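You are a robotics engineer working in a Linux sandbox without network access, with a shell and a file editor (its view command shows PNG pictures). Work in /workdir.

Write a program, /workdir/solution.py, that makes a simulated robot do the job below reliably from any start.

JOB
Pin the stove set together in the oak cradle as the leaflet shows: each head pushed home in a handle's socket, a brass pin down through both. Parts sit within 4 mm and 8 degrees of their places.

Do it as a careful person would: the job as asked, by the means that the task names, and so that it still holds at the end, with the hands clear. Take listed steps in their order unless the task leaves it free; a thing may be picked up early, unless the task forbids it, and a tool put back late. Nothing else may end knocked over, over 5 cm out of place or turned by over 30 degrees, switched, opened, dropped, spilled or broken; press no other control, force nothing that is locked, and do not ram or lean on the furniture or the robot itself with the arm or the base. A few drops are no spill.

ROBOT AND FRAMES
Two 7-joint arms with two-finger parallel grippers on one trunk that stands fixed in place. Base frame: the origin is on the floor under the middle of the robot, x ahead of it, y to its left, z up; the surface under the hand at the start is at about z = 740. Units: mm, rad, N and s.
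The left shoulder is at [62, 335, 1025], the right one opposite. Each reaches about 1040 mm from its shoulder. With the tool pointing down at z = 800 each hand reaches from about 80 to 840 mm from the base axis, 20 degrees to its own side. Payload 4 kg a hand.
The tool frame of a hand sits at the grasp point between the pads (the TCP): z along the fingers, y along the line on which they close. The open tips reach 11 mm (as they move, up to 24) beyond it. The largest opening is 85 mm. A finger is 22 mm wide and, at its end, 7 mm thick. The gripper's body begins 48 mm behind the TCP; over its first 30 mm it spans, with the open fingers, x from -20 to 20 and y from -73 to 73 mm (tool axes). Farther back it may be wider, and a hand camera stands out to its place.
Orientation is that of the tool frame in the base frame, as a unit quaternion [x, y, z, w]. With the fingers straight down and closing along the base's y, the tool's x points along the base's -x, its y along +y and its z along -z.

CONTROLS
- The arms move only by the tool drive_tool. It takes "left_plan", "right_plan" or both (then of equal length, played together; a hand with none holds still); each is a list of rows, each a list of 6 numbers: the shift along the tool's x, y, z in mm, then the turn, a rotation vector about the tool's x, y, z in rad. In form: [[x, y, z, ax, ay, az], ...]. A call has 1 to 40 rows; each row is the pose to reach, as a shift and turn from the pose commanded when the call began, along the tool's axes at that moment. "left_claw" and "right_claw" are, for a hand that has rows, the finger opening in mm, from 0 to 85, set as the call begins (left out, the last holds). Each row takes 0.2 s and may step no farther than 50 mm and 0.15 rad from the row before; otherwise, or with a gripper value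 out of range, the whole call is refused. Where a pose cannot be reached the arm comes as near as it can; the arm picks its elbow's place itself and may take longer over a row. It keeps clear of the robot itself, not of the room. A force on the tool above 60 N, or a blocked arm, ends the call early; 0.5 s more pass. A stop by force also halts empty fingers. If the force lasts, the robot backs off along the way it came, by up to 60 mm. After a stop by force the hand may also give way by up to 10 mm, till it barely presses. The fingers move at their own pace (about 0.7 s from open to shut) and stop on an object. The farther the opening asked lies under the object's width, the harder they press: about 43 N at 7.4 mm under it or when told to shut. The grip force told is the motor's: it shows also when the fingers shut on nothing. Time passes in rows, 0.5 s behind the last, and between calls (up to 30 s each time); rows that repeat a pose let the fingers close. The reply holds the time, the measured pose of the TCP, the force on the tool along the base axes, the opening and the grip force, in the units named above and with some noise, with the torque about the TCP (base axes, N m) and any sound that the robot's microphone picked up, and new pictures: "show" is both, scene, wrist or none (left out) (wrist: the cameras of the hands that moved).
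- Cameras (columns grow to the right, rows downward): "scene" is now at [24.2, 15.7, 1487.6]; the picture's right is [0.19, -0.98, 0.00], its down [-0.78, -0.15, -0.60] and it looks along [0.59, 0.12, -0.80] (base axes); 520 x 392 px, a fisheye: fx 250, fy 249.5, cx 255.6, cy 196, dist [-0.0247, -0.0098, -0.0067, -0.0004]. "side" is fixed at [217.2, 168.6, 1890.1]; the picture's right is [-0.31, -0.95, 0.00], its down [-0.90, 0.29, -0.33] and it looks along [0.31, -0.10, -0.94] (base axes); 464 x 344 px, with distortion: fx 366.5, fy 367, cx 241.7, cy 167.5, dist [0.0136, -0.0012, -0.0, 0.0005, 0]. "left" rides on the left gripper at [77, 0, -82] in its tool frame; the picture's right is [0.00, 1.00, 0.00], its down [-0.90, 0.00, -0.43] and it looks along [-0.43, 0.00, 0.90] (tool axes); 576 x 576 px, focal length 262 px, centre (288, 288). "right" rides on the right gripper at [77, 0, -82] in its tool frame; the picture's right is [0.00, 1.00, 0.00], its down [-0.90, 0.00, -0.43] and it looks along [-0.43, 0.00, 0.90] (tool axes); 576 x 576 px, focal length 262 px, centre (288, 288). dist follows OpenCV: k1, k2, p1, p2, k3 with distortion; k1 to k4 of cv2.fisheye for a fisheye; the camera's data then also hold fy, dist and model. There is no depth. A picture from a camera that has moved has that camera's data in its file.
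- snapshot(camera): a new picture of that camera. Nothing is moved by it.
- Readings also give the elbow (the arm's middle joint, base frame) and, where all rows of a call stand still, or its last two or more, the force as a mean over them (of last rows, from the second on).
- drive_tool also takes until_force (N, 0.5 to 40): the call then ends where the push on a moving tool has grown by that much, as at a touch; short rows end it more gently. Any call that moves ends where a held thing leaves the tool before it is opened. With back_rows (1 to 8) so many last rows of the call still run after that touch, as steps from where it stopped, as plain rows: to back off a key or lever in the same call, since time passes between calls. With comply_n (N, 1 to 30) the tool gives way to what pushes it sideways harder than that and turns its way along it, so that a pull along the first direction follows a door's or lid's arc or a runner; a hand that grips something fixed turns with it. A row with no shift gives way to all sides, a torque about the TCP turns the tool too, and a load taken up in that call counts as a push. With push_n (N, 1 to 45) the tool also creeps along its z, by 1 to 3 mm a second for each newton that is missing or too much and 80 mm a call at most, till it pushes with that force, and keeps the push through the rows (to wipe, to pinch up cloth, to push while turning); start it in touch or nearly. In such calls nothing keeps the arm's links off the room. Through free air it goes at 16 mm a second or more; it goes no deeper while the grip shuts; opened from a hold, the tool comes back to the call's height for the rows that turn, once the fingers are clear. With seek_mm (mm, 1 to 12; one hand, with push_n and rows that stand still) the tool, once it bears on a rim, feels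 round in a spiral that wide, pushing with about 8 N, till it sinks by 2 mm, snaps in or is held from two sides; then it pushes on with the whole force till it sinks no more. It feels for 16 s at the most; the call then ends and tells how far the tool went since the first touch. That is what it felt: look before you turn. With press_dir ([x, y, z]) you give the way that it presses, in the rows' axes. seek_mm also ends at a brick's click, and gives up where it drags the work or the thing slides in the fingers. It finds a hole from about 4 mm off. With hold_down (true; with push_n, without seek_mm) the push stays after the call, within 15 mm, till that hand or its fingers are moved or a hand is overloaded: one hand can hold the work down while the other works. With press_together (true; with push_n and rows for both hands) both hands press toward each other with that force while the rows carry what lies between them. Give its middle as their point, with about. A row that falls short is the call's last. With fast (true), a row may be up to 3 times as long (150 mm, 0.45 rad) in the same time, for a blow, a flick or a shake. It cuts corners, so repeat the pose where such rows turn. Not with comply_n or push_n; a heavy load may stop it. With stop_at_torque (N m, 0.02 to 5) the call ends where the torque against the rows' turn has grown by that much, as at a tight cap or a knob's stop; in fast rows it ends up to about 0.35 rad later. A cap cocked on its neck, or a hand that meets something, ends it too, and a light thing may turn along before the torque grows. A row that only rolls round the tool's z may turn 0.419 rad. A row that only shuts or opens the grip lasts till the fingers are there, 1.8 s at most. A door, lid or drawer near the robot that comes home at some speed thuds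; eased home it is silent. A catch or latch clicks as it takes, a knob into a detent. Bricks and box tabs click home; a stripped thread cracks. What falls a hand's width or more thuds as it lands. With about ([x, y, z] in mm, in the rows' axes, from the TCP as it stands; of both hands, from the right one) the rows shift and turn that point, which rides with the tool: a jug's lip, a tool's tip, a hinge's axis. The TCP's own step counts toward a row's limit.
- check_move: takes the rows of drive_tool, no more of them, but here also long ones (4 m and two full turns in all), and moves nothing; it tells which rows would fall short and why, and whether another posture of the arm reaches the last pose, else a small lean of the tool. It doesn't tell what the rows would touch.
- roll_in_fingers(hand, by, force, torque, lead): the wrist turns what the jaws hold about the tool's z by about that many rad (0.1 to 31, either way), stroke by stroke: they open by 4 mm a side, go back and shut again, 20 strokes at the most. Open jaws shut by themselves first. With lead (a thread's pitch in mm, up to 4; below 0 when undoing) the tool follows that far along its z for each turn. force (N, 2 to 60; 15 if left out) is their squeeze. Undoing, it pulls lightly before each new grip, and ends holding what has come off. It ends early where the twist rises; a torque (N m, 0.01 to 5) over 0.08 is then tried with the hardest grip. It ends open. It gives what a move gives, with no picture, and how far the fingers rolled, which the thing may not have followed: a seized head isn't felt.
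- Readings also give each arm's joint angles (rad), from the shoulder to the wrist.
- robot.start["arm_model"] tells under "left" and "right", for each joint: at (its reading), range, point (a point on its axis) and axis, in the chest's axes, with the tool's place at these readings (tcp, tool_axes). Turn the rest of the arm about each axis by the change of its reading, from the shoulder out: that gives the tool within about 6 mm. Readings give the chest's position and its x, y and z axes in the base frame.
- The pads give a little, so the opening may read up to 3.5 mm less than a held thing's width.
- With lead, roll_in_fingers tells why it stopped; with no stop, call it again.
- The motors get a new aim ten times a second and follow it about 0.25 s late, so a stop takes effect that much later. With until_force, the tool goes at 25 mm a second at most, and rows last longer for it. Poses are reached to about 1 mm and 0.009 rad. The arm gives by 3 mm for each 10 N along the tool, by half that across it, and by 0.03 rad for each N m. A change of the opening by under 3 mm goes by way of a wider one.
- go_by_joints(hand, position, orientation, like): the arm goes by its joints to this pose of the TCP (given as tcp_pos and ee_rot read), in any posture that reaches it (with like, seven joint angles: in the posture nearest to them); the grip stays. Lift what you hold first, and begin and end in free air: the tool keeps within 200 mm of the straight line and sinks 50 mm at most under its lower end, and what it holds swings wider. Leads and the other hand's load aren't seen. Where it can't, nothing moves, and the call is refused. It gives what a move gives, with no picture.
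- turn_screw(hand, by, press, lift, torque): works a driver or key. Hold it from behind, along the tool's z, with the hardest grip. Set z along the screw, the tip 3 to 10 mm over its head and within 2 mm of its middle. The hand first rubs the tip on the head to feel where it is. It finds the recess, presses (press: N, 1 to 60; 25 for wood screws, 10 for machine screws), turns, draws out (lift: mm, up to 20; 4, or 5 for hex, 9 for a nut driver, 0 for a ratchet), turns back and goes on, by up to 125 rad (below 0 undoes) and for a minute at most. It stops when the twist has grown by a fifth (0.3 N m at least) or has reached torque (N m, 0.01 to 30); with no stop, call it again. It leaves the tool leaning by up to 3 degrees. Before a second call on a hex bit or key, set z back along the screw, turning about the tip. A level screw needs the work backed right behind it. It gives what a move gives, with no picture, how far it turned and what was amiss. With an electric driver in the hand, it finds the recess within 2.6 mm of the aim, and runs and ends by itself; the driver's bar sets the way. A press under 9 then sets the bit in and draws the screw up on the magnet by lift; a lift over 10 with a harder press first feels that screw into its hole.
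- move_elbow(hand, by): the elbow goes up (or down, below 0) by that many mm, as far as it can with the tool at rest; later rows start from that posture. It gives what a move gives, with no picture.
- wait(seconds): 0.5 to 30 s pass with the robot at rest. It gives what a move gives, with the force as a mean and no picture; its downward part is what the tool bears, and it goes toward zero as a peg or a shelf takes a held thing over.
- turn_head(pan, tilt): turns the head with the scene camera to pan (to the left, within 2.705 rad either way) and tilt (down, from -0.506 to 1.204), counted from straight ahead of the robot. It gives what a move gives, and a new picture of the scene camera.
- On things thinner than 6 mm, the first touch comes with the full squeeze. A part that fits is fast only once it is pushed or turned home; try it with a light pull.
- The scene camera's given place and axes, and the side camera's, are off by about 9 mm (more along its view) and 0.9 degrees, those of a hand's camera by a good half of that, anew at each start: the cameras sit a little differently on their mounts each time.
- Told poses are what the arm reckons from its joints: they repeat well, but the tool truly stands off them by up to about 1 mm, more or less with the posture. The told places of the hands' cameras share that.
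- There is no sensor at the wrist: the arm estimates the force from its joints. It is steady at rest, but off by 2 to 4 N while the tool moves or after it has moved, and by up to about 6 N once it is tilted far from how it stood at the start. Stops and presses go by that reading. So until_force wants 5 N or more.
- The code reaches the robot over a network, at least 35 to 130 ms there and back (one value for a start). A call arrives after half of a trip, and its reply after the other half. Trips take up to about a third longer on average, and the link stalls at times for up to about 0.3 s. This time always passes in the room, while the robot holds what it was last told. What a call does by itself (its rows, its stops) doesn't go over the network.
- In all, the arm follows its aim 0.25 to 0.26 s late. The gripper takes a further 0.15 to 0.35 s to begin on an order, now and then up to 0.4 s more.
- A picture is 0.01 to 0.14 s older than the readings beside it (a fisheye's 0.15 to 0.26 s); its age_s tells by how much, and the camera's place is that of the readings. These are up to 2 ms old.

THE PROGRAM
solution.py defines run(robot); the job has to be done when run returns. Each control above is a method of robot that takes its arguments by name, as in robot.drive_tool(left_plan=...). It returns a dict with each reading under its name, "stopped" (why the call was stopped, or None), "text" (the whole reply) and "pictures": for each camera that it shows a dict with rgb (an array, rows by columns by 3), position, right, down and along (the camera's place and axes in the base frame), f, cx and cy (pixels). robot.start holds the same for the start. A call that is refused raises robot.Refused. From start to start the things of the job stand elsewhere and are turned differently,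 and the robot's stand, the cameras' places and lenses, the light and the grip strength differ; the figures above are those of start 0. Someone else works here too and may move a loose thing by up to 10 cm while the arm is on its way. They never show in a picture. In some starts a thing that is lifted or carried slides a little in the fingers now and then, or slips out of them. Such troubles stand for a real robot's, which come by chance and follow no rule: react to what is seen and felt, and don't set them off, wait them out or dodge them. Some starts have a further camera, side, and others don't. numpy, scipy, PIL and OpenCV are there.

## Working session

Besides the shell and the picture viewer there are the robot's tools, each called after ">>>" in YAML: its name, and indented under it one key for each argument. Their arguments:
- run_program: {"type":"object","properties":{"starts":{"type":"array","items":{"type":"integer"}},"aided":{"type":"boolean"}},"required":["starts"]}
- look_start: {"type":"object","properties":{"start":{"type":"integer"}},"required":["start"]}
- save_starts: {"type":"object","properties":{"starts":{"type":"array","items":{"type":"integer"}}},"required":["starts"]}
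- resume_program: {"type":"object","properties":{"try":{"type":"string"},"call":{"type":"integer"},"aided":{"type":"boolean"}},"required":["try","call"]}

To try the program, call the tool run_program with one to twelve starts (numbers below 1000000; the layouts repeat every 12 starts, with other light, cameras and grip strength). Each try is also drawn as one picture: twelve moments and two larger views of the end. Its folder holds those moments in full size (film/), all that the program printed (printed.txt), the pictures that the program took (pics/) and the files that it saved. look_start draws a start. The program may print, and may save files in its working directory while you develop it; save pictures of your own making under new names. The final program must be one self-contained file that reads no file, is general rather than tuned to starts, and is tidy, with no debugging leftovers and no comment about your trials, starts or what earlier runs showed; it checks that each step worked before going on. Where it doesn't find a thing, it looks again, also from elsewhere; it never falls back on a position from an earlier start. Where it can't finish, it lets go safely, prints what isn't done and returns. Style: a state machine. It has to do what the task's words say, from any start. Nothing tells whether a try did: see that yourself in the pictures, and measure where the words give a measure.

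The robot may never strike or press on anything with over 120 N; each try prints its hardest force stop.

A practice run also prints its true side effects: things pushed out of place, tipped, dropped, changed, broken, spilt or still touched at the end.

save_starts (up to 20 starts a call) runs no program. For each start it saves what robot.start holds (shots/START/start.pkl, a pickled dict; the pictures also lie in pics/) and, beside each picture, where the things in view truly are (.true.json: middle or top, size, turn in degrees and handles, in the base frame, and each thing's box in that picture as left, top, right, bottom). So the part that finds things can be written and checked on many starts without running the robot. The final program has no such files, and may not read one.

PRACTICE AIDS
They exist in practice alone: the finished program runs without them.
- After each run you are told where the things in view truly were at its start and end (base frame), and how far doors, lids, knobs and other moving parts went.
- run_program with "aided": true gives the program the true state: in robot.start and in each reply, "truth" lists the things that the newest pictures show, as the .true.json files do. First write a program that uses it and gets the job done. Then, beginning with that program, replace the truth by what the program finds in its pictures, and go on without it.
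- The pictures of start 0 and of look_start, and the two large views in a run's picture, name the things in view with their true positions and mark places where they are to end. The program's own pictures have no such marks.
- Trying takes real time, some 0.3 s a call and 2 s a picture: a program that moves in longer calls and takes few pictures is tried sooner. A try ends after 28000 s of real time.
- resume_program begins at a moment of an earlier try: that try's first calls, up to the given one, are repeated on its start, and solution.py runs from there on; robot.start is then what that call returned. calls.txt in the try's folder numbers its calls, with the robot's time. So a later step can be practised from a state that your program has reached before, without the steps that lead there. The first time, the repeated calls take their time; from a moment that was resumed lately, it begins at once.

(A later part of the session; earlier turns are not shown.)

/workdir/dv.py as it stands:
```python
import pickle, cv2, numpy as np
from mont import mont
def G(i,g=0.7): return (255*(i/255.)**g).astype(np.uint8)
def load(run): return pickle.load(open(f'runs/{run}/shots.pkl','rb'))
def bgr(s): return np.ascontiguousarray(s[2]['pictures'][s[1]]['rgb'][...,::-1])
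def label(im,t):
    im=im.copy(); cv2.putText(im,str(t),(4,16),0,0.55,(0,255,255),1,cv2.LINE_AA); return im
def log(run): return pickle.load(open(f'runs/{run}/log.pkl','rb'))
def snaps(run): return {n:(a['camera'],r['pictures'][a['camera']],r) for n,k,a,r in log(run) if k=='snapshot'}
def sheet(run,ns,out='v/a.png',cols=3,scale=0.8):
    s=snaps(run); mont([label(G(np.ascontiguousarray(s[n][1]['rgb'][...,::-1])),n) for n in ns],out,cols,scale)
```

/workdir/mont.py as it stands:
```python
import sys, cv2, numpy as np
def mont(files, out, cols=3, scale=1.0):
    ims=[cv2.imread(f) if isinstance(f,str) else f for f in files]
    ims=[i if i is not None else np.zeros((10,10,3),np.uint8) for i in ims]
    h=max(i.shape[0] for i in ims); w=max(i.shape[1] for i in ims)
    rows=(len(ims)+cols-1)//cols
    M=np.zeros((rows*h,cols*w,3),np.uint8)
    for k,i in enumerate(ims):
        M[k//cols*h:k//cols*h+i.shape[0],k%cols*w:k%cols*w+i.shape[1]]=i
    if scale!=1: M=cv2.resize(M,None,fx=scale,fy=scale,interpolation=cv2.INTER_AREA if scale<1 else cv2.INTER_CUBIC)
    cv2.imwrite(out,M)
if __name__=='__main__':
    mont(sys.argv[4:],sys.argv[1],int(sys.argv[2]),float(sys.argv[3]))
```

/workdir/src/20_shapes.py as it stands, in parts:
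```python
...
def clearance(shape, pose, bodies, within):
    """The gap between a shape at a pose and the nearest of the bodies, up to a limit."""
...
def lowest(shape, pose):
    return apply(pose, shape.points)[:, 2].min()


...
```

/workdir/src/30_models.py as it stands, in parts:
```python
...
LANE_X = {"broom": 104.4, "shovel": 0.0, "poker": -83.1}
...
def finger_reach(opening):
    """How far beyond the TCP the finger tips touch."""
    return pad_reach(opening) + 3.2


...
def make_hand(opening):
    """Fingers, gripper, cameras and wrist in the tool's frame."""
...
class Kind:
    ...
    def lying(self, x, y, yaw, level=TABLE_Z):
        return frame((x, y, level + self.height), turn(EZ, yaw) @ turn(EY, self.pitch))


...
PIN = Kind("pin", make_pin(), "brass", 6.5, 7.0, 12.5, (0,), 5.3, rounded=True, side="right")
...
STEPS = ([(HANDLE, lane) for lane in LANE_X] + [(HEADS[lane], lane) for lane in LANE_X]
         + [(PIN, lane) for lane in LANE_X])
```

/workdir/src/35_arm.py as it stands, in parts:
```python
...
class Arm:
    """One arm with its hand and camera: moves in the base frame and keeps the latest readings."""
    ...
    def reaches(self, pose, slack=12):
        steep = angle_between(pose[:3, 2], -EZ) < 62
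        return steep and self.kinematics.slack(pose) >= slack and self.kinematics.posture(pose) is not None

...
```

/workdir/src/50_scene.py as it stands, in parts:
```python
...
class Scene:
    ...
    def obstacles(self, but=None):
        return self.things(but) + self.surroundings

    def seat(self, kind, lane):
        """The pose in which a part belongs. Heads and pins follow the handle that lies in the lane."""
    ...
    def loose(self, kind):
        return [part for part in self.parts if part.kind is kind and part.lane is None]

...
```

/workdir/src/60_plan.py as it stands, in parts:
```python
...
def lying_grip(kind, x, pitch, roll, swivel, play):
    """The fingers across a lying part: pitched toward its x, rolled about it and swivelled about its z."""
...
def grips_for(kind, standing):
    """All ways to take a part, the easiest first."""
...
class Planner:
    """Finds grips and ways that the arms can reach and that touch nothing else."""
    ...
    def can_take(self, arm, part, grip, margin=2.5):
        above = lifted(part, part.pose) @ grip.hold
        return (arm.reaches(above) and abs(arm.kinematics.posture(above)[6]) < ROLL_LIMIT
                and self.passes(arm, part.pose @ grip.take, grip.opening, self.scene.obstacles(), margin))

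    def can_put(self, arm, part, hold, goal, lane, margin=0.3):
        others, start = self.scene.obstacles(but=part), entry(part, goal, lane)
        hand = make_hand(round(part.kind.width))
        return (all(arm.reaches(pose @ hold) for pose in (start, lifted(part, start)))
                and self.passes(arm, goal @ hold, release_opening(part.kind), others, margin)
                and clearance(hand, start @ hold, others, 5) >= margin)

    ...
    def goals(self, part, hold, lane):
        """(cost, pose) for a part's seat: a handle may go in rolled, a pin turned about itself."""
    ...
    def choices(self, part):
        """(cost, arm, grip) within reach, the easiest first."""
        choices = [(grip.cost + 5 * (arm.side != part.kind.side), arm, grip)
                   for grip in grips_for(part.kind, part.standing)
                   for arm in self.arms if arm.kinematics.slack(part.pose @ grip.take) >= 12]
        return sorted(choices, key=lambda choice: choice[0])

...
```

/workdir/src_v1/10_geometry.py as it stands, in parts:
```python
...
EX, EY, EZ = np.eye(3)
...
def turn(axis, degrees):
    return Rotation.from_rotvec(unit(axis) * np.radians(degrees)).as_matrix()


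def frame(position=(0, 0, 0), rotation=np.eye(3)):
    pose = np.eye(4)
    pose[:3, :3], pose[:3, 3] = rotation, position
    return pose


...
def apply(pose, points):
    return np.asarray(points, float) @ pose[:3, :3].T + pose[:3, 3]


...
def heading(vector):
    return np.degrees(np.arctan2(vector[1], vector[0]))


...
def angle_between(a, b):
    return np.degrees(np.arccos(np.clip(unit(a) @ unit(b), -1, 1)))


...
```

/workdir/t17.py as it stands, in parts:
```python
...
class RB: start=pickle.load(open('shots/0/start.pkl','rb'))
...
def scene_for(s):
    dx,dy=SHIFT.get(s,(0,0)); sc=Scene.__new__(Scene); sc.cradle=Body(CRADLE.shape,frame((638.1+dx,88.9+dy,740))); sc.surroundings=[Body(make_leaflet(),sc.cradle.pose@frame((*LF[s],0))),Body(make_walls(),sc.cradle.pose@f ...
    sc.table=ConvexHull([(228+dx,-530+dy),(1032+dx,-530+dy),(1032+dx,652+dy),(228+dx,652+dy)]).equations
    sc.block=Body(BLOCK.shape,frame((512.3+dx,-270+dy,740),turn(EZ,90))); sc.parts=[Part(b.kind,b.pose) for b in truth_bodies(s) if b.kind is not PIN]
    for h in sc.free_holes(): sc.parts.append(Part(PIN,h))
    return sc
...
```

```bash
cd /workdir && cat src/70_job.py dev_tail.py ov.py core.py
```

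```text
# ---------------------------------------------------------------- the job

class State(Enum):
    SURVEY = auto()      # find the cradle, calibrate the cameras on it, find the parts
    CHOOSE = auto()      # take up the leaflet's next step and plan it
    SEARCH = auto()      # look for parts whose places aren't known
    APPROACH = auto()    # go over the part and look whether it is still there
    DESCEND = auto()     # put the open fingers around it
    GRIP = auto()
    CARRY = auto()
    LINE_UP = auto()     # bring the held part exactly before its seat
    INSERT = auto()      # lay the handle in, push the head home, sink the pin
    PUT_ASIDE = auto()   # find a free spot for a part that can't go in as it is held
    SET_DOWN = auto()
    RELEASE = auto()
    CHECK = auto()       # see where the part has come to rest
    FINISH = auto()      # clear the hands and report
    END = auto()


# Arm, target and yaw of the pictures that cover the table.
OVERVIEW = (("right", (620, -340), 90), ("right", (680, -280), 180), ("right", (630, -60), 90),
            ("left", (650, 180), 90), ("left", (660, 400), 90))
# After a blocked insertion, the part is moved by so many mm along the camera's line of sight.
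SECOND_GUESSES = (0, 1.5, -1.5, 3, -3)


class Job:
    def __init__(self, robot):
        self.robot = robot
        self.arms = {side: Arm(robot, side) for side in ("left", "right")}
        self.scene = self.planner = self.plan = None
        self.hold = None             # the tool's pose in the frame of the part in the fingers
        self.drift = np.eye(4)       # takes the working arm's readings to the scene's frame
        self.last_seen = None        # where a lost part was
        self.tries = Counter()

    def run(self):
        state = State.SURVEY
        while state is not State.END:
            state = getattr(self, state.name.lower())()

    # -- the states

    def survey(self):
        if not self.may_try("survey", 3):
            return State.FINISH
        views = self.overview(self.tries["survey"] - 1)
        for arm in self.arms.values():
            arm.table_colour = table_colour([view for view in views if view.arm is arm])
        cradle = find_cradle(views)
        if cradle is None:
            return State.SURVEY
        middle = apply(cradle.pose, (10, -30, 20))
        close = self.photograph([(side, middle, 260, yaw) for side in self.arms for yaw in (90, 180, 270)])
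        calibrate(cradle, close + views)
        if cradle.support < 0.65:
            return State.SURVEY
        self.scene = Scene(cradle, views + close)
        self.planner = Planner(self.scene, list(self.arms.values()))
        self.scene.search(views)
        return State.CHOOSE

    def choose(self):
        scene = self.scene
        if scene.missing():
            return State.SEARCH
        step = next((step for step in STEPS if not scene.seated(*step)), None)
        if step is None:
            return State.FINISH
        kind, lane = step
        for part in scene.loose(kind):
            if scene.sits(part, lane):
                part.lane = lane
                print(f"{kind.name} sits in the {lane} lane")
                return State.CHOOSE
        if not self.may_try(step, 10):
            return State.FINISH
        self.plan = self.planner.plan(kind, lane)
        return State.APPROACH if self.plan else self.forget(scene.loose(kind))

    def search(self):
        attempt = self.tries["search"]
        if not self.may_try("search", 6):
            return State.FINISH
        if self.last_seen is not None and attempt % 2 == 0:
            spot = self.last_seen[:2]
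            side = "left" if spot[1] > self.scene.cradle.pose[1, 3] + 50 else "right"
            views = self.photograph([(side, np.r_[spot, TABLE_Z], 280 + 20 * attempt, yaw + 10 * attempt)
                                     for yaw in (80, 170, 260)])
            self.scene.search(views, (spot - 320, spot + 320))
        else:
            self.scene.search(self.overview(attempt // 2))
        if not self.scene.missing():
            self.tries["search"], self.last_seen = 0, None
        return State.CHOOSE

    def approach(self):
        arm, part, grip = self.plan.arm, self.plan.part, self.plan.grip
        if not self.travel(arm, hover(part.pose @ grip.take)):
            return State.CHOOSE
        self.open(arm, LOOK_OPENING)
        if not self.scene.update(part, [self.look(arm)], self.leeway(part)):
            return self.forget([part])
        return State.DESCEND if self.planner.can_take(arm, part, grip, 1.0) else State.CHOOSE

    def descend(self):
        arm, part, grip = self.plan.arm, self.plan.part, self.plan.grip
        arm.grip(grip.opening)
        self.steer(backed(part.pose @ grip.take, 40))
        for _ in range(3):
            self.steer(part.pose @ grip.take, step=5, until_force=8)
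            if gap(self.drift @ arm.pose, part.pose @ grip.take)[0] > 4:
                self.withdraw(arm)
                return self.forget([other for other in self.scene.parts if other.lane is None])
            if not self.scene.update(part, [self.look(arm)], self.leeway(part, 0.5)):
                self.withdraw(arm)
                return self.forget([part])
            if gap(self.drift @ arm.pose, part.pose @ grip.take)[0] < 2:
                break
        return State.GRIP

    def grip(self):
        arm, part, lane = self.plan.arm, self.plan.part, self.plan.lane
        arm.grip(0)
        self.hold = self.plan.grip.hold
        self.tries["insert"] = 0
        if not self.holding():
            return self.lose()
        if lane and part.kind in HEADS.values():
            along, across, _ = self.scene.offset(part, lane)
            if along > -RUN_UP + 4 and across < 4:      # its plug is in the socket already
                return State.INSERT
        return State.CARRY

    def carry(self):
        plan, part = self.plan, self.plan.part
        self.steer(lifted(part, self.held()) @ self.hold, step=15)
        if not self.holding():
            return self.lose()
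        route = self.planner.route(plan.arm, part, self.hold, self.held(), entry(part, plan.goal, plan.lane))
        self.drift = np.eye(4)
        arrived = route is not None and plan.arm.follow(route + route[-1:])
        if not self.holding():
            return self.lose()
        if not arrived:
            return State.PUT_ASIDE
        return State.LINE_UP if plan.lane else State.SET_DOWN

    def line_up(self):
        plan, part = self.plan, self.plan.part
        for _ in range(5):
            if not self.sight():
                return State.PUT_ASIDE if self.holding() else self.lose()
            slid, turned = gap(self.hold, plan.grip.hold)
            if max(slid, turned) > 4 and not self.planner.can_put(plan.arm, part, self.hold, plan.goal, plan.lane, -1):
                return State.PUT_ASIDE
            ready = self.ready_pose()
            distance, angle = gap(self.held(), ready)
            if distance < 0.7 and angle < 0.8:
                break
            if distance > 15:
                self.steer(shifted(ready, 10 * EZ) @ self.hold, step=15)
            else:
                self.steer(ready @ self.hold, step=4, until_force=10)
            if not self.holding():
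                return self.lose()
        return State.INSERT

    def insert(self):
        plan, kind = self.plan, self.plan.part.kind
        ready, direction = self.ready_pose(), self.insertion()
        travel = (plan.goal - ready)[:3, 3] @ direction
        forces, enough = {HANDLE: ((7,), 8), PIN: ((8, 16), 3)}.get(kind, ((14, 26), 1))
        for force in forces:
            self.steer(shifted(ready, (travel + 6) * direction) @ self.hold, step=3, until_force=force)
            if not self.holding():
                return self.lose()
            short = (plan.goal - self.held())[:3, 3] @ direction
            if short < enough:
                return State.RELEASE
            if short > travel - 12:      # it stands on the rim
                break
        self.steer(ready @ self.hold, step=8)
        if not self.holding():
            return self.lose()
        return State.LINE_UP if self.may_try("insert", len(SECOND_GUESSES) - 1) else State.PUT_ASIDE

    def put_aside(self):
        self.plan.part.pose = self.held()
        grip = replace(self.plan.grip, hold=self.hold)
        plan = self.may_try("put aside", 12) and self.planner.put_aside(self.plan.arm, self.plan.part, grip)
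        if not plan:
            self.steer(shifted(self.held(), -100 * EZ) @ self.hold, step=4, until_force=7)
            return State.RELEASE
        self.plan = plan
        return State.CARRY

    def set_down(self):
        self.sight()
        self.steer(shifted(self.plan.goal, 30 * EZ) @ self.hold, step=15)
        self.steer(shifted(self.plan.goal, -8 * EZ) @ self.hold, step=4, until_force=7)
        return State.RELEASE if self.holding() else self.lose()

    def release(self):
        arm, part = self.plan.arm, self.plan.part
        part.pose, self.hold = self.held(), None
        arm.grip(release_opening(part.kind))
        self.withdraw(arm)
        return State.CHECK

    def check(self):
        scene, part, lane = self.scene, self.plan.part, self.plan.lane
        if lane and gap(part.pose, self.plan.goal)[0] < 9:
            part.pose = scene.seat(part.kind, lane)
        view = self.look(self.plan.arm)
        if lane and part.kind is not HANDLE:
            self.see_handle(view)
        return State.CHOOSE if scene.update(part, [view], self.leeway(part)) else self.forget([part])

    def finish(self):
        for arm in self.arms.values():
            self.fly(arm, arm.home)
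        undone = [f"{kind.name} in the {lane} lane" for kind, lane in STEPS
                  if not (self.scene and self.scene.seated(kind, lane))]
        print("Not done: " + ", ".join(undone) if undone else "The stove set is pinned together.")
        return State.END

    # -- keeping count and losing track

    def may_try(self, what, limit):
        self.tries[what] += 1
        return self.tries[what] <= limit

    def forget(self, parts):
        self.last_seen = parts[0].pose[:3, 3] if len(parts) == 1 else None
        self.scene.parts = [part for part in self.scene.parts if part not in parts]
        return State.SEARCH

    def lose(self):
        """The part isn't in the fingers."""
        arm, part = self.plan.arm, self.plan.part
        print(f"the {part.kind.name} isn't in the fingers")
        part.pose, self.hold = self.held(), None
        arm.grip(release_opening(part.kind))
        self.withdraw(arm)
        return self.forget([part])

    # -- moving the empty hands

    def travel(self, arm, pose):
        """Bring a hand to the pose, with the other one out of the way."""
        for other in self.arms.values():
            if other is not arm:
                self.fly(other, other.home)
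        return self.fly(arm, pose)

    def fly(self, arm, pose):
        distance, angle = gap(arm.pose, pose)
        if distance > 30 or angle > 15:
            if arm.pose[2, 3] < TRAVEL_HEIGHT - 5:
                arm.move(raised(arm, arm.pose))
            above = raised(arm, pose)
            free = self.planner is None or self.planner.swing_is_free(arm, above)
            if not (free and arm.swing(above) or arm.swing(arm.home) and arm.swing(above)):
                return False
        return max(gap(arm.pose, pose)) < 3 or arm.move(pose)

    def open(self, arm, opening):
        if abs(arm.opening - opening) > 5:
            arm.grip(opening)

    def withdraw(self, arm):
        arm.move(hover(arm.pose), step=15)
        self.open(arm, LOOK_OPENING)

    # -- looking

    def look(self, arm):
        view = arm.look()
        if self.scene:
            told = view.tool
            self.scene.register(view)
            self.drift = view.tool @ inverse(told)
        return view

    def photograph(self, shots):
        """Pictures for a list of (side, target, distance, yaw)."""
        views = []
        for side, target, distance, yaw in shots:
            arm = self.arms[side]
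            pose = viewpoint(arm, target, distance, yaw, self.scene.obstacles() if self.scene else ())
            if pose is not None and self.travel(arm, pose):
                self.open(arm, 85)
                views.append(self.look(arm))
        return views

    def overview(self, attempt):
        """Pictures of the whole table; each further attempt takes them from elsewhere."""
        return self.photograph([(side, np.array([x - 50 * attempt, y + 15 * attempt, TABLE_Z]), 420, yaw + 35 * attempt)
                                for side, (x, y), yaw in OVERVIEW])

    @staticmethod
    def leeway(part, share=1.0):
        leeway = IN_HOLE if part.standing else ON_TABLE if part.on_table else ON_CRADLE
        return tuple(share * value for value in leeway)

    def see_handle(self, view):
        """Place the lane's handle exactly, and with it the goal of its head or pin."""
        scene, plan = self.scene, self.plan
        handle, before = scene.seated(HANDLE, plan.lane), scene.seat(plan.part.kind, plan.lane)
        handle.pose = scene.seat(HANDLE, plan.lane)
        there = scene.update(handle, [view], IN_SADDLES)
        plan.goal = scene.seat(plan.part.kind, plan.lane) @ inverse(before) @ plan.goal
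        return there

    def sight(self):
        """See the held part and its seat in one picture; tells whether both are there."""
        scene, arm, part = self.scene, self.plan.arm, self.plan.part
        part.pose = self.held()
        view = self.look(arm)
        part.pose = self.held()
        if not (scene.update(part, [view], IN_FINGERS) or scene.update(part, [view], SLID_IN_FINGERS)):
            return False
        self.hold = inverse(part.pose) @ self.drift @ arm.pose
        if self.plan.lane and part.kind is not HANDLE and not self.see_handle(view) and part.kind is not PIN:
            self.forget([scene.seated(HANDLE, self.plan.lane)])
            return False
        return True

    # -- moving a held part

    def holding(self):
        return abs(self.plan.arm.opening - self.plan.part.kind.width) < 6

    def held(self):
        """The pose of the part in the fingers."""
        return self.drift @ self.plan.arm.pose @ inverse(self.hold)

    def steer(self, pose, **options):
        """Move the working hand to a pose in the scene's frame."""
        return self.plan.arm.move(inverse(self.drift) @ pose, **options)

    def insertion(self):
        """The direction in which the part goes into its seat."""
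        return -EZ if self.plan.part.kind is HANDLE else self.plan.goal[:3, 0]

    def ready_pose(self):
        """The part's pose just before it meets its seat."""
        plan, kind, direction = self.plan, self.plan.part.kind, self.insertion()
        pose = entry(plan.part, plan.goal, plan.lane)
        pose = shifted(pose, EZ * {HANDLE: 20.0, PIN: PIN_POINT - 4}.get(kind, 0.3))
        sight_line = pose[:3, 3] - (pose @ self.hold @ plan.arm.mount)[:3, 3]
        across = unit(sight_line - direction * (sight_line @ direction))
        return shifted(pose, across * SECOND_GUESSES[self.tries["insert"]])


def run(robot):
    Job(robot).run()


# ---- development logging
import pickle as _pk, time as _time, traceback as _tb
class Logged:
    def __init__(s,r):
        s._r=r; s.start=r.start; s.log=[]; s.n=0; s.hook=None
    def __getattr__(s,k):
        f=getattr(s._r,k)
        if k=='Refused' or not callable(f): return f
        def call(**a):
            if s.hook: s.hook(k,a)
            s.n+=1
            try: r=f(**a)
            except s._r.Refused as e: print('   REFUSED',s.n,k,str(e)[:200]); raise
            s.log.append((s.n,k,a,r))
            if r.get('stopped') and 'until_force' not in a or 'left the tool' in str(r.get('stopped')): print('   STOP',s.n,k,r['stopped'][:160])
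            tail=[l for l in r.get('text','').split('\n') if 'sound' in l.lower() or 'heard' in l.lower()]
            if tail: print('   SOUND',s.n,tail[0][:120])
            return r
        return call
FITS=[]; RB=None
def _show(T):
    e=Rotation.from_matrix(T[:3,:3]).as_euler('ZYX',degrees=True); return '%s%s'%(T[:3,3].round(1).tolist(),e.round(1).tolist())
def _six(T): x=untwist(T); return str(np.r_[x[:3],np.degrees(x[3:])].round(1).tolist()).replace(' ','')
_vi=View.__init__
def _vinit(s,*a): _vi(s,*a); s.n=RB.n
View.__init__=_vinit
_KN={k.shape:k.name for k in (CRADLE,BLOCK,HANDLE,BROOM,SHOVEL,POKER,PIN)}
_loc=locate
def locate(body,views,leeway,*a,**k):
    b=_loc(body,views,leeway,*a,**k)
    FITS.append((_KN[b.shape],b.pose,body.pose,float(b.support),b.seen,[(v.n,v.tool,v.arm.mount) for v in views]))
    print('     fit#%d %s v%d %.2f/%d %s'%(len(FITS)-1,_KN[b.shape][:3],views[0].n,b.support,b.seen,_six(inverse(body.pose)@b.pose))+(' x%d'%len(views) if len(views)>1 else ''))
    return b
def _wrap(name):
    f=getattr(Job,name)
    def g(s):
        t=_time.process_time(); n=RB.n; out=f(s); p=s.plan; extra=''
        if name=='survey' and s.scene: extra='%s %.2f %s parts %d'%(_show(s.scene.cradle.pose),s.scene.cradle.support,[_six(inverse(CAMERA_IN_TOOL)@a.mount) for a in s.arms.values()],len(s.scene.parts))
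        if name in('choose','put_aside') and out in(State.APPROACH,State.CARRY):
            z=p.grip.hold[:3,2]; extra='%s %s->%s c%.1f p%.0f r%.0f sw%.0f o%d at %s'%(p.arm.side[0],p.part.kind.name,p.lane or _show(p.goal),p.cost,np.degrees(np.arcsin(z[0])),np.degrees(np.arctan2(z[1],-z[2])),gap(p.grip.take,p.grip.hold)[1],p.grip.opening,_show(p.part.pose))
        if name=='grip': extra='w%.1f'%p.arm.opening
        if name in('line_up',) and s.hold is not None: extra='hold %s drift %s'%(_six(p.grip.hold@inverse(s.hold)),_six(inverse(p.goal)@s.drift@p.goal))
        if name in('insert','set_down') and s.hold is not None: extra='%s F%s'%(_six(inverse(p.goal)@s.held()),p.arm.read('ft_force').round().tolist())
        if name=='check' and p.lane and p.part in s.scene.parts: extra=str(np.round(s.scene.offset(p.part,p.lane),1).tolist())
        if name=='search': extra='missing %s'%[k.name for k in s.scene.missing()]
        if extra or out.value not in (State[name.upper()].value+1,State.CHOOSE.value): print('#%d-%d %s>%s %s cpu%.0f'%(n+1,RB.n,name,out.name,extra,_time.process_time()-t))
        return out
    setattr(Job,name,g)
for _s in State:
    if _s is not State.END: _wrap(_s.name.lower())
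def run(robot):
    global RB
    RB=Logged(robot); job=Job(RB)
    if 'SABOTAGE' in globals(): RB.hook=lambda k,a: SABOTAGE(job,RB,k,a)
    try: job.run()
    except Exception: print(_tb.format_exc()[-1500:])
    finally:
        print('calls',RB.n,'time',[r['time_s'] for *_,r in RB.log if 'time_s' in r][-1:]); _pk.dump(RB.log,open('log.pkl','wb')); _pk.dump(FITS,open('fits.pkl','wb'))
"""ov.py RUN fit numbers...: overlays of logged fits"""
from core import *
import sys
run=sys.argv[1]; F=pickle.load(open(f'runs/{run}/fits.pkl','rb')); V=views(run,{'left':FA('left'),'right':FA('right')})
K={k.name:k for k in (CRADLE,BLOCK,HANDLE,BROOM,SHOVEL,POKER,PIN)}; ims=[]
full='full' in sys.argv
for a in sys.argv[2:]:
    if a=='full': continue
    if a[0]=='v': v=V[int(a[1:])]; ims.append(draw(v,[],box=(0,0,576,576),tag=a)); continue
    name,pose,start,sup,seen,vs=F[int(a)]
    for n,tool,mount in vs[:3]:
        v=V[n]; v.tool=tool; v.arm.mount=mount; v.free=v.beside_fingers()
        ims.append(draw(v,[Body(K[name].shape,pose)],tag='%s v%d %.2f'%(a,n,sup),box=(0,0,576,576) if full else None,pad=25))
mont(ims,'v/a.png',3)
"""dev: loads the sources and gives helpers"""
import glob
from dv import *
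for _f in sorted(glob.glob('/workdir/src/*.py')): exec(compile(open(_f).read(),_f,'exec'))
class FA:
    def __init__(s,side,six=None):
        s.side=side; s.mount=CAMERA_IN_TOOL@(twist(np.array(six)) if six is not None else np.eye(4))
def arms0():
    x=np.load('cal0.npy'); return {'left':FA('left',x[:6]),'right':FA('right',x[7:13])}
def views(run,arms):
    out={}; w={'left':85,'right':85}
    for n,k,a,r in log(run):
        for s in w:
            if s+'_grip_width' in r: w[s]=r[s+'_grip_width']
        if k=='snapshot' and a['camera'] in w: out[n]=View(r['pictures'][a['camera']],arms[a['camera']],w[a['camera']]); out[n].truth=r.get('truth')
    return out
def draw(view,bodies,box=None,size=460,pad=15,mask=False,covers=(),tag=None):
    px=[b.outline(view,[o for o in list(bodies)+list(covers) if o is not b and o.shape.maskable])[1] for b in bodies]; uv=np.concatenate(px) if px else np.zeros((0,2))
    if box is None and len(uv):
        c=(uv.min(0)+uv.max(0))/2; h=min((uv.max(0)-uv.min(0)).max()/2+pad,287); c=np.clip(c,h,575-h); box=(*(c-h).astype(int),*(c+h).astype(int))
    if box is None: box=(0,0,576,576)
    im=view.image[...,::-1].clip(0,255).copy()
    if mask: im[view.free==0]=im[view.free==0]*0.7+(0,0,60)
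    z=size/max(box[2]-box[0],box[3]-box[1])
    im=cv2.resize(G(im[box[1]:box[3],box[0]:box[2]]),None,fx=z,fy=z,interpolation=cv2.INTER_CUBIC)
    for p in ((uv-box[:2]+0.5)*z-0.5): cv2.circle(im,tuple(np.round(p*16).astype(int).tolist()),14,(255,80,0),-1,cv2.LINE_AA,4)
    return label(im,tag) if tag is not None else im
def show(T):
    e=Rotation.from_matrix(T[:3,:3]).as_euler('ZYX',degrees=True); return 'p%s ypr%s'%(T[:3,3].round(1).tolist(),e.round(1).tolist())
def truth_bodies(s):
    from lay import things
    out=[]
    for t in things(s):
        n=t['name']; x,y,z=t['centre']; yaw=t['yaw']; d=np.array([np.cos(np.radians(yaw)),np.sin(np.radians(yaw))])
        if 'handle' in n: k=HANDLE; p=np.array([x,y])-95*d; yaw+=180
        elif 'broom' in n: k=BROOM; p=np.array([x,y])+75*d
        elif 'shovel' in n: k=SHOVEL; p=np.array([x,y])+74*d
        elif 'poker' in n: k=POKER; p=np.array([x,y])+76*d-12.5*np.array([-d[1],d[0]])
        elif 'pin' in n: b=Body(PIN.shape,frame((x,y,789.7),POINT_DOWN)); b.kind=PIN; out.append(b); continue
        else: continue
        b=Body(k.shape,k.lying(*p,yaw,740)); b.kind=k; out.append(b)
    return out
def silhouette(v,b,pieces=None):
    m=np.zeros((576,576),np.uint8)
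    for p in (pieces or b.shape.pieces): cv2.fillConvexPoly(m,cv2.convexHull(np.int32(v.project(apply(b.pose,p)).clip(-2000,2000))),1)
    return m
```

```bash
cd /workdir && ls runs/011_start0 runs/011_start0/film && tail -70 runs/011_start0/printed.txt | cut -c1-200; cat dv.py lay.py t17.py
```

```text
runs/011_start0:
calls.txt
film
film.png
fits.pkl
log.pkl
pics
printed.txt
solution.py

runs/011_start0/film:
00_0s.png
01_30s.png
02_69s.png
03_105s.png
04_132s.png
05_171s.png
06_244s.png
07_307s.png
08_382s.png
09_489s.png
10_696s.png
11_810s.png
     fit#97 pin v254 0.25/99 [0.5,4.5,1.2,-0.0,-0.0,0.1] x3
     fit#98 pin v254 0.25/133 [-0.9,5.4,0.3,-0.0,-0.0,0.1] x3
     fit#99 pin v254 0.53/32 [3.1,-0.5,2.7,-0.0,0.0,0.0] x3
     fit#100 pin v254 0.93/302 [-0.0,2.3,0.9,0.0,-0.4,-5.6] x3
#252-258 search>CHOOSE missing [] cpu3
     fit#101 pin v260 0.26/96 [0.8,0.1,3.4,0.0,0.0,-0.0] x3
     fit#102 pin v260 0.20/102 [0.8,5.4,1.0,0.0,0.0,-0.0] x3
     fit#103 pin v260 0.19/134 [-2.6,-4.2,2.8,0.0,0.0,-0.0] x3
     fit#104 pin v260 0.73/45 [-3.6,0.2,0.5,0.0,0.1,-0.0] x3
#259-264 search>CHOOSE missing [] cpu2
#265-264 choose>APPROACH r pin->poker c0.0 p90 r180 sw0 o30 at [555.9, 88.3, 811.6][176.7, 89.8, 177.1] cpu1
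     fit#105 pin v267 0.55/42 [-0.9,1.5,1.0,-0.0,0.0,0.0]
#265-267 approach>SEARCH  cpu0
     fit#106 pin v270 0.57/30 [1.4,0.2,-0.6,0.0,-0.0,0.0] x3
     fit#107 pin v270 0.37/63 [-4.5,0.7,-0.4,0.0,0.0,-0.1] x3
     fit#108 pin v270 0.37/57 [-0.5,1.9,0.1,0.0,0.0,-1.1] x3
     fit#109 pin v270 0.52/103 [1.4,-0.8,1.1,0.0,0.9,0.0] x3
     fit#110 pin v270 0.93/179 [0.4,0.2,0.0,0.0,-0.1,-5.6] x3
#268-274 search>CHOOSE missing [] cpu2
     fit#111 pin v276 0.28/92 [1.8,4.9,2.1,-0.0,-0.0,0.1] x3
     fit#112 pin v276 0.19/106 [2.9,-4.8,0.9,-0.0,0.0,0.0] x3
     fit#113 pin v276 0.22/129 [0.1,-4.4,2.0,-0.0,0.0,-0.0] x3
     fit#114 pin v276 0.76/45 [-2.5,1.1,1.0,-0.0,0.1,-0.0] x3
#275-280 search>CHOOSE missing [] cpu2
#281-280 choose>APPROACH r pin->poker c0.0 p90 r180 sw0 o30 at [556.4, 89.3, 810.5][-177.6, 89.8, -177.2] cpu1
     fit#115 pin v283 0.53/34 [4.2,2.1,-1.3,0.0,-0.0,-0.0]
#281-283 approach>SEARCH  cpu0
     fit#116 pin v286 0.57/28 [0.5,0.4,0.2,0.0,1.0,0.0] x3
     fit#117 pin v286 0.33/61 [-4.3,0.7,-0.4,-0.0,0.0,-0.1] x3
     fit#118 pin v286 0.39/57 [-0.5,2.2,0.1,0.0,0.0,-1.1] x3
     fit#119 pin v286 0.50/106 [1.6,-0.8,1.1,-0.0,0.0,0.1] x3
     fit#120 pin v286 0.93/179 [0.7,-0.8,0.1,0.0,-0.2,-5.7] x3
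#284-290 search>CHOOSE missing [] cpu2
     fit#121 pin v292 0.26/92 [1.7,-0.3,1.0,0.0,0.0,0.1] x3
     fit#122 pin v292 0.20/112 [-3.2,0.0,-0.2,-0.0,0.0,-0.0] x3
     fit#123 pin v292 0.17/128 [0.1,-4.6,2.0,-0.0,0.0,-0.1] x3
     fit#124 pin v292 0.76/45 [-2.6,1.2,0.5,-0.0,1.0,-0.0] x3
#291-296 search>CHOOSE missing [] cpu2
#297-296 choose>APPROACH r pin->poker c0.0 p90 r180 sw0 o30 at [555.9, 89.4, 810.6][179.6, 88.8, 180.0] cpu1
     fit#125 pin v299 0.55/42 [1.0,-5.4,-1.4,0.0,-0.0,-0.0]
#297-299 approach>SEARCH  cpu0
     fit#126 pin v302 0.55/29 [1.3,0.1,-0.6,-0.0,-0.0,0.0] x3
     fit#127 pin v302 0.34/61 [-4.3,0.8,-0.3,-0.0,0.0,-0.1] x3
     fit#128 pin v302 0.33/57 [-0.4,2.7,-0.1,-0.0,0.0,-0.0] x3
     fit#129 pin v302 0.51/102 [1.2,0.8,-0.1,-0.0,-0.0,-0.1] x3
     fit#130 pin v302 0.94/179 [1.2,-0.5,0.1,0.0,-0.2,-5.7] x3
#300-306 search>CHOOSE missing [] cpu2
     fit#131 pin v308 0.27/96 [0.8,0.2,3.3,-0.0,0.0,-0.0] x3
     fit#132 pin v308 0.20/114 [-3.1,-0.1,-0.2,0.0,0.0,0.0] x3
     fit#133 pin v308 0.22/128 [-0.1,6.0,-1.0,-0.0,-0.1,-0.0] x3
     fit#134 pin v308 0.76/46 [-3.6,0.1,0.4,-0.0,0.1,-0.0] x3
#307-312 search>CHOOSE missing [] cpu2
#313-312 choose>APPROACH r pin->poker c0.0 p90 r180 sw0 o30 at [555.8, 88.3, 811.6][178.9, 89.8, 179.3] cpu2
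     fit#135 pin v315 0.60/42 [1.2,-4.4,-1.6,-0.0,-0.0,-0.1]
     fit#136 pin v319 0.52/42 [-0.2,3.4,0.2,0.0,0.0,-0.0]
#316-321 descend>SEARCH  cpu0
     fit#137 pin v324 0.47/32 [1.3,0.3,-0.6,0.0,-0.0,0.0] x3
     fit#138 pin v324 0.36/56 [1.4,3.2,0.6,-0.0,-0.0,0.0] x3
     fit#139 pin v324 0.39/57 [-0.7,2.1,0.0,0.0,0.0,-1.1] x3
     fit#140 pin v324 0.62/115 [1.2,-0.7,1.1,-0.0,0.0,-0.9] x3
     fit#141 pin v324 0.91/179 [-0.5,-0.7,0.0,-0.0,-0.1,-5.7] x3
#322-328 search>CHOOSE missing [] cpu3
     fit#142 pin v330 0.25/96 [1.8,-0.2,1.0,0.0,0.0,0.1] x3
     fit#143 pin v330 0.22/112 [-2.8,-0.0,0.0,0.0,0.0,0.0] x3
     fit#144 pin v330 0.20/128 [0.5,-4.8,2.1,0.0,0.0,-0.0] x3
     fit#145 pin v330 0.85/46 [-2.7,1.3,0.5,-0.0,0.0,1.0] x3
#329-334 search>CHOOSE missing [] cpu2
#335-334 choose>FINISH  cpu0
Not done: pin in the poker lane
calls 335 time [810.1]
import pickle, cv2, numpy as np
from mont import mont
def G(i,g=0.7): return (255*(i/255.)**g).astype(np.uint8)
def load(run): return pickle.load(open(f'runs/{run}/shots.pkl','rb'))
def bgr(s): return np.ascontiguousarray(s[2]['pictures'][s[1]]['rgb'][...,::-1])
def label(im,t):
    im=im.copy(); cv2.putText(im,str(t),(4,16),0,0.55,(0,255,255),1,cv2.LINE_AA); return im
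def log(run): return pickle.load(open(f'runs/{run}/log.pkl','rb'))
def snaps(run): return {n:(a['camera'],r['pictures'][a['camera']],r) for n,k,a,r in log(run) if k=='snapshot'}
def sheet(run,ns,out='v/a.png',cols=3,scale=0.8):
    s=snaps(run); mont([label(G(np.ascontiguousarray(s[n][1]['rgb'][...,::-1])),n) for n in ns],out,cols,scale)
import json,glob,numpy as np
def things(s):
    out={}
    for f in sorted(glob.glob(f'shots/{s}/pics/000_*.true.json')):
        for t in json.load(open(f))['things']: out[(t['name'],tuple(t['centre']))]=t
    return list(out.values())
SHIFT={3:(50,0),7:(50,-100),10:(50,0),2:(0,50),4:(0,50),6:(0,50),8:(0,50),11:(0,-50)}
if __name__=='__main__':
  for s in range(12):
    row=[]
    for n in ('broom','shovel','poker'):
        for t in things(s):
            if n in t['name']:
                y=np.radians(t['yaw']); g=np.array(t['centre'][:2])+np.array([np.cos(y),np.sin(y)])*(42 if n=='broom' else 27)
                d=g-(60,330); D=np.hypot(*d); l=next(l for l in range(70) if np.hypot(D-309.5*np.sin(np.radians(l)),770+309.5*np.cos(np.radians(l))-1025)<=722)
                rel=(t['yaw']-np.degrees(np.arctan2(d[1],d[0]))+180)%360-180
                row.append('%s(%d,%d) rel%4d lean%2d'%(n[:2],*t['centre'][:2],rel,l))
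    print(s,' | '.join(row),[t['centre'][:2] for t in things(s) if 'leaf' in t['name']])
from core import *
from lay import SHIFT
import time,sys
class RB: start=pickle.load(open('shots/0/start.pkl','rb'))
LF=[(198,-29),(195,-40),(192,-35),(192,-4),(185,12),(198,-29),(199,-28),(171,-24),(172,0),(198,-30),(182,-7),(186,-44)]
def scene_for(s):
    dx,dy=SHIFT.get(s,(0,0)); sc=Scene.__new__(Scene); sc.cradle=Body(CRADLE.shape,frame((638.1+dx,88.9+dy,740))); sc.surroundings=[Body(make_leaflet(),sc.cradle.pose@frame((*LF[s],0))),Body(make_walls(),sc.cradle.pose@frame((399,-623,0)))]
    sc.table=ConvexHull([(228+dx,-530+dy),(1032+dx,-530+dy),(1032+dx,652+dy),(228+dx,652+dy)]).equations
    sc.block=Body(BLOCK.shape,frame((512.3+dx,-270+dy,740),turn(EZ,90))); sc.parts=[Part(b.kind,b.pose) for b in truth_bodies(s) if b.kind is not PIN]
    for h in sc.free_holes(): sc.parts.append(Part(PIN,h))
    return sc
def desc(p):
    g=p.grip; T=p.part.pose@g.take; D=p.goal@g.hold; z=g.hold[:3,2]
    return '%s%s c%.1f x%.0f p%.0f r%.0f sw%.0f o%d t%.0f/%.0f s%.0f/%.0f'%(p.arm.side[0],'' if p.lane else '*STAGE(%d,%d,%d)'%(*p.goal[:2,3],heading(p.goal[:3,0])),p.cost,(g.hold@frame((0,0,16)))[0,3],np.degrees(np.arcsin(z[0])),np.degrees(np.arctan2(z[1],-z[2])),gap(g.take,g.hold)[1],g.opening,angle_between(T[:3,2],-EZ),angle_between(D[:3,2],-EZ),p.arm.kinematics.slack(T),p.arm.kinematics.slack(D))
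if __name__=='__main__':
  arms=[Arm(RB,'left'),Arm(RB,'right')]
  for s in range(12):
    sc=scene_for(s); P=Planner(sc,arms); print(s,len(sc.parts))
    for kind,lane in STEPS:
        for k in range(3):
            t=time.time(); p=P.plan(kind,lane)
            if not p: print('   ',kind.name[:3],lane,'NONE %.1fs'%(time.time()-t)); break
            if kind in (HANDLE,BROOM,PIN) and lane=='broom' or p.cost>1 and kind is not PIN or time.time()-t>2 or not p.lane: print('   ',p.part.kind.name[:3],lane,desc(p),'%.1fs'%(time.time()-t))
            p.part.pose=sc.seat(kind,lane) if p.lane else p.goal; p.part.lane=p.lane
            if p.lane: break
        if not p or not p.lane: q=sc.loose(kind)[0]; q.pose=sc.seat(kind,lane); q.lane=lane
```

```bash
cd /workdir && cat > t21.py <<'E'
from t17 import *
arms=[Arm(RB,'left'),Arm(RB,'right')]
sc=scene_for(0); P=Planner(sc,arms)
for kind,lane in STEPS[:-1]:
    q=sc.loose(kind)[0]; q.pose=sc.seat(kind,lane); q.lane=lane
pin=sc.loose(PIN)[0]
for x,y,yaw in [(509,-151,23)]:
    pin.pose=PIN.lying(x,y,yaw)
    gs=grips_for(PIN,False); print(len(gs))
    for g in gs[:0]: pass
    from collections import Counter
    c=Counter()
    for cost,arm,g in P.choices(pin):
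        z=g.hold[:3,2]; p=round(np.degrees(np.arcsin(z[0])))
        t=P.can_take(arm,pin,g)
        puts=[P.can_put(arm,pin,g.hold,goal,'poker') for _,goal in P.goals(pin,g.hold,'poker')] if t else []
        c[(arm.side,p,t,any(puts))]+=1
    for k in sorted(c): print(k,c[k])
    print(lowest(PIN.shape,pin.pose), pin.on_table)
E
python3 t21.py
```

```text
124
('left', -20, np.False_, False) 15
('left', -20, True, False) 1
('left', 0, False, False) 17
('left', 0, True, False) 16
('left', 20, False, False) 15
('left', 20, True, False) 13
('left', 40, False, False) 7
('left', 40, True, False) 1
('left', 48, False, False) 5
('left', 48, True, False) 3
('left', 55, False, False) 5
('left', 55, True, False) 3
('right', -20, False, False) 28
('right', -20, True, False) 2
('right', 0, False, False) 18
('right', 0, True, False) 16
('right', 20, False, False) 13
('right', 20, True, False) 17
('right', 40, False, False) 10
('right', 48, False, False) 10
('right', 55, False, False) 10
739.3903555599436 True
```

View /workdir/runs/011_start0/film/11_810s.png

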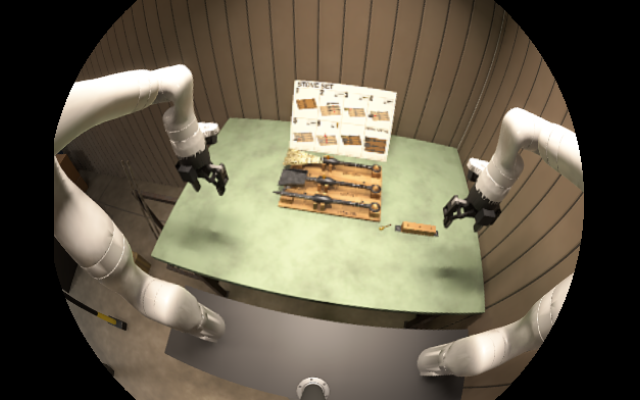

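```bash
cd /workdir && cat > t22.py <<'E'
from t17 import *
arms=[Arm(RB,'left'),Arm(RB,'right')]
sc=scene_for(0); P=Planner(sc,arms)
for kind,lane in STEPS[:-3]:
    q=sc.loose(kind)[0]; q.pose=sc.seat(kind,lane); q.lane=lane
pin=sc.loose(PIN)[0]
for cam,pitch in ((180,48),(180,55),(180,60),(0,25),(0,30),(0,35)):
    PIN.camera_side=cam
    g=lying_grip(PIN,0,pitch,0,0,18)
    if g is None: print(cam,pitch,'none'); continue
    hand=make_hand(12); T=PIN.lying(0,0,0)@g.take
    tip=apply(g.hold,[(11,0,finger_reach(12.5)),(-11,0,finger_reach(12.5))])
    print(cam,pitch,'corners',tip[:,[0,2]].round(1).tolist(),'lowest',round(lowest(make_hand(g.opening),T)-740,1),'tilt',round(angle_between(T[:3,2],-EZ)))
    for lane in LANE_X:
      for up in (2,10):
        row=''
        for spin in range(0,360,30):
            goal=sc.seat(PIN,lane)@frame((-up,0,0),turn(EX,spin)); D=goal@g.hold
            c=clearance(make_hand(22),D,sc.obstacles(but=pin),5)
            row+=' %4d:%s%s%s'%(heading(D[:3,2]),'L' if arms[0].reaches(D) else '-','R' if arms[1].reaches(D) else '-','.' if c>0.3 else 'x')
        print('  ',lane[:3],up,row)
E
python3 t22.py
```

```text
180 48 corners [[15.3, 11.0], [0.6, -5.3]] lowest 2.1 tilt 41
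   bro 2   180:--x  150:--x  120:--x   90:-Rx   60:LRx   29:LRx    0:LRx  -30:-Rx  -59:L-x  -89:L-x -120:--x -149:--x
   bro 10   180:--x  150:--x  120:--.   90:-R.   60:LR.   29:LR.    0:LR.  -30:-R.  -59:L-.  -89:L-. -120:--. -149:--x
   sho 2   180:--x  150:--x  120:--x   90:-Rx   60:LRx   29:L-x    0:-Rx  -30:-Rx  -59:L-x  -89:L-x -120:L-x -149:--x
   sho 10   180:--.  150:--.  120:--.   90:-R.   60:LR.   29:L-.    0:-R.  -30:-R.  -59:L-.  -89:L-. -120:L-. -149:--.
   pok 2   180:--x  150:--x  120:-Rx   90:LRx   60:L-x   29:L-x    0:-Rx  -30:-Rx  -59:--x  -89:L-x -120:L-x -149:L-x
   pok 10   180:--.  150:--.  120:-R.   90:LR.   60:L-.   29:L-.    0:-R.  -30:-R.  -59:--.  -89:L-. -120:L-. -149:L-.
180 55 corners [[14.5, 12.7], [1.9, -5.3]] lowest 1.8 tilt 48
   bro 2   180:--x  150:--x  120:--x   90:-Rx   60:LRx   29:LRx    0:LRx  -29:L-x  -59:L-x  -89:L-x -120:--x -149:--x
   bro 10   180:--x  150:--x  120:--.   90:-R.   60:LR.   29:LR.    0:LR.  -29:L-.  -59:L-.  -89:L-. -120:--. -149:--x
   sho 2   180:--x  150:--x  120:-Rx   90:-Rx   60:LRx   29:LRx    0:LRx  -29:-Rx  -59:L-x  -89:L-x -120:L-x -149:--x
   sho 10   180:--.  150:--.  120:-R.   90:-R.   60:LR.   29:LR.    0:LR.  -29:-R.  -59:L-.  -89:L-. -120:L-. -149:--.
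   pok 2   180:--x  150:--x  120:-Rx   90:LRx   60:LRx   29:LRx    0:-Rx  -29:-Rx  -59:LRx  -89:L-x -120:L-x -149:L-x
   pok 10   180:--.  150:--.  120:-R.   90:LR.   60:LR.   29:LR.    0:LR.  -29:-R.  -59:LR.  -89:L-. -120:L-. -149:L-.
180 60 corners [[14.1, 13.8], [3.1, -5.3]] lowest 1.6 tilt 53
   bro 2   180:--x  150:--x  120:--x   90:--x   59:LRx   29:LRx    0:LRx  -29:L-x  -59:L-x  -89:L-x -120:--x -149:--x
   bro 10   180:--.  150:--.  120:--.   90:--.   59:LR.   29:LR.    0:LR.  -29:L-.  -59:L-.  -89:L-. -120:--. -149:--.
   sho 2   180:--x  150:--x  120:-Rx   90:LRx   59:LRx   29:LRx    0:LRx  -29:LRx  -59:L-x  -89:L-x -120:L-x -149:--x
   sho 10   180:--.  150:--.  120:-R.   90:LR.   59:LR.   29:LR.    0:LR.  -29:LR.  -59:L-.  -89:L-. -120:L-. -149:--.
   pok 2   180:L-x  150:--x  120:LRx   90:LRx   59:LRx   29:LRx    0:LRx  -29:-Rx  -59:LRx  -89:L-x -120:L-x -149:L-x
   pok 10   180:L-.  150:--.  120:LR.   90:LR.   59:LR.   29:LR.    0:LR.  -29:-R.  -59:LR.  -89:L-. -120:L-. -149:L-.
0 25 corners [[-4.4, -5.3], [15.5, 4.0]] lowest 3.0 tilt 18
   bro 2   180:--x  150:--x  120:--x   90:--x   60:--x   29:--x    0:--x  -30:--x  -59:--x  -89:--x -120:--x -149:--x
   bro 10   180:--x  150:--x  120:--.   90:--.   60:--.   29:--.    0:--.  -30:--.  -59:--.  -89:--. -120:--. -149:--x
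   sho 2   180:--x  150:--x  120:--x   90:--x   60:--x   29:--x    0:--x  -30:--x  -59:--x  -89:--x -120:--x -149:--x
   sho 10   180:--x  150:--x  120:--.   90:--.   60:--.   29:--.    0:--.  -30:--.  -59:--.  -89:--. -120:--. -149:--x
   pok 2   180:--x  150:--x  120:--x   90:--x   60:--x   29:--x    0:--x  -30:--x  -59:--x  -89:--x -120:--x -149:--x
   pok 10   180:--.  150:--.  120:--.   90:--.   60:--.   29:--.    0:--.  -30:--.  -59:--.  -89:--. -120:--. -149:--.
0 30 corners [[-3.1, -5.3], [16.0, 5.7]] lowest 2.8 tilt 23
   bro 2   180:--x  150:--x  120:--x   90:-Rx   60:--x   29:L-x    0:-Rx  -30:-Rx  -59:L-x  -89:L-x -120:--x -149:--x
   bro 10   180:--x  150:--x  120:--.   90:-R.   60:--.   29:L-x    0:-R.  -30:-Rx  -59:L-.  -89:L-. -120:--. -149:--x
   sho 2   180:--x  150:--x  120:--x   90:-Rx   60:L-x   29:L-x    0:-Rx  -30:-Rx  -59:--x  -89:L-x -120:--x -149:--x
   sho 10   180:--x  150:--x  120:--.   90:-R.   60:L-.   29:L-x    0:-R.  -30:-Rx  -59:--.  -89:L-. -120:--. -149:--x
   pok 2   180:--x  150:--x  120:-Rx   90:-Rx   60:L-x   29:L-x    0:-Rx  -30:-Rx  -59:--x  -89:L-x -120:L-x -149:--x
   pok 10   180:--.  150:--x  120:-R.   90:-R.   60:L-.   29:L-x    0:-R.  -30:-Rx  -59:--.  -89:L-. -120:L-. -149:--x
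0 35 corners [[-1.9, -5.3], [16.1, 7.3]] lowest 2.6 tilt 28
   bro 2   180:--x  150:--x  120:--x   90:-Rx   60:-Rx   29:L-x    0:-Rx  -30:-Rx  -59:L-x  -89:L-x -120:--x -149:--x
   bro 10   180:--x  150:--x  120:--.   90:-R.   60:-R.   29:L-x    0:-R.  -30:-Rx  -59:L-.  -89:L-. -120:--. -149:--x
   sho 2   180:--x  150:--x  120:--x   90:-Rx   60:L-x   29:L-x    0:-Rx  -30:-Rx  -59:--x  -89:L-x -120:L-x -149:--x
   sho 10   180:--x  150:--x  120:--.   90:-R.   60:L-.   29:L-x    0:-R.  -30:-Rx  -59:--.  -89:L-. -120:L-. -149:--x
   pok 2   180:--x  150:--x  120:-Rx   90:LRx   60:L-x   29:L-x    0:-Rx  -30:-Rx  -59:--x  -89:L-x -120:L-x -149:--x
   pok 10   180:--.  150:--x  120:-R.   90:LR.   60:L-.   29:L-x    0:-R.  -30:-Rx  -59:--.  -89:L-. -120:L-. -149:--x
```

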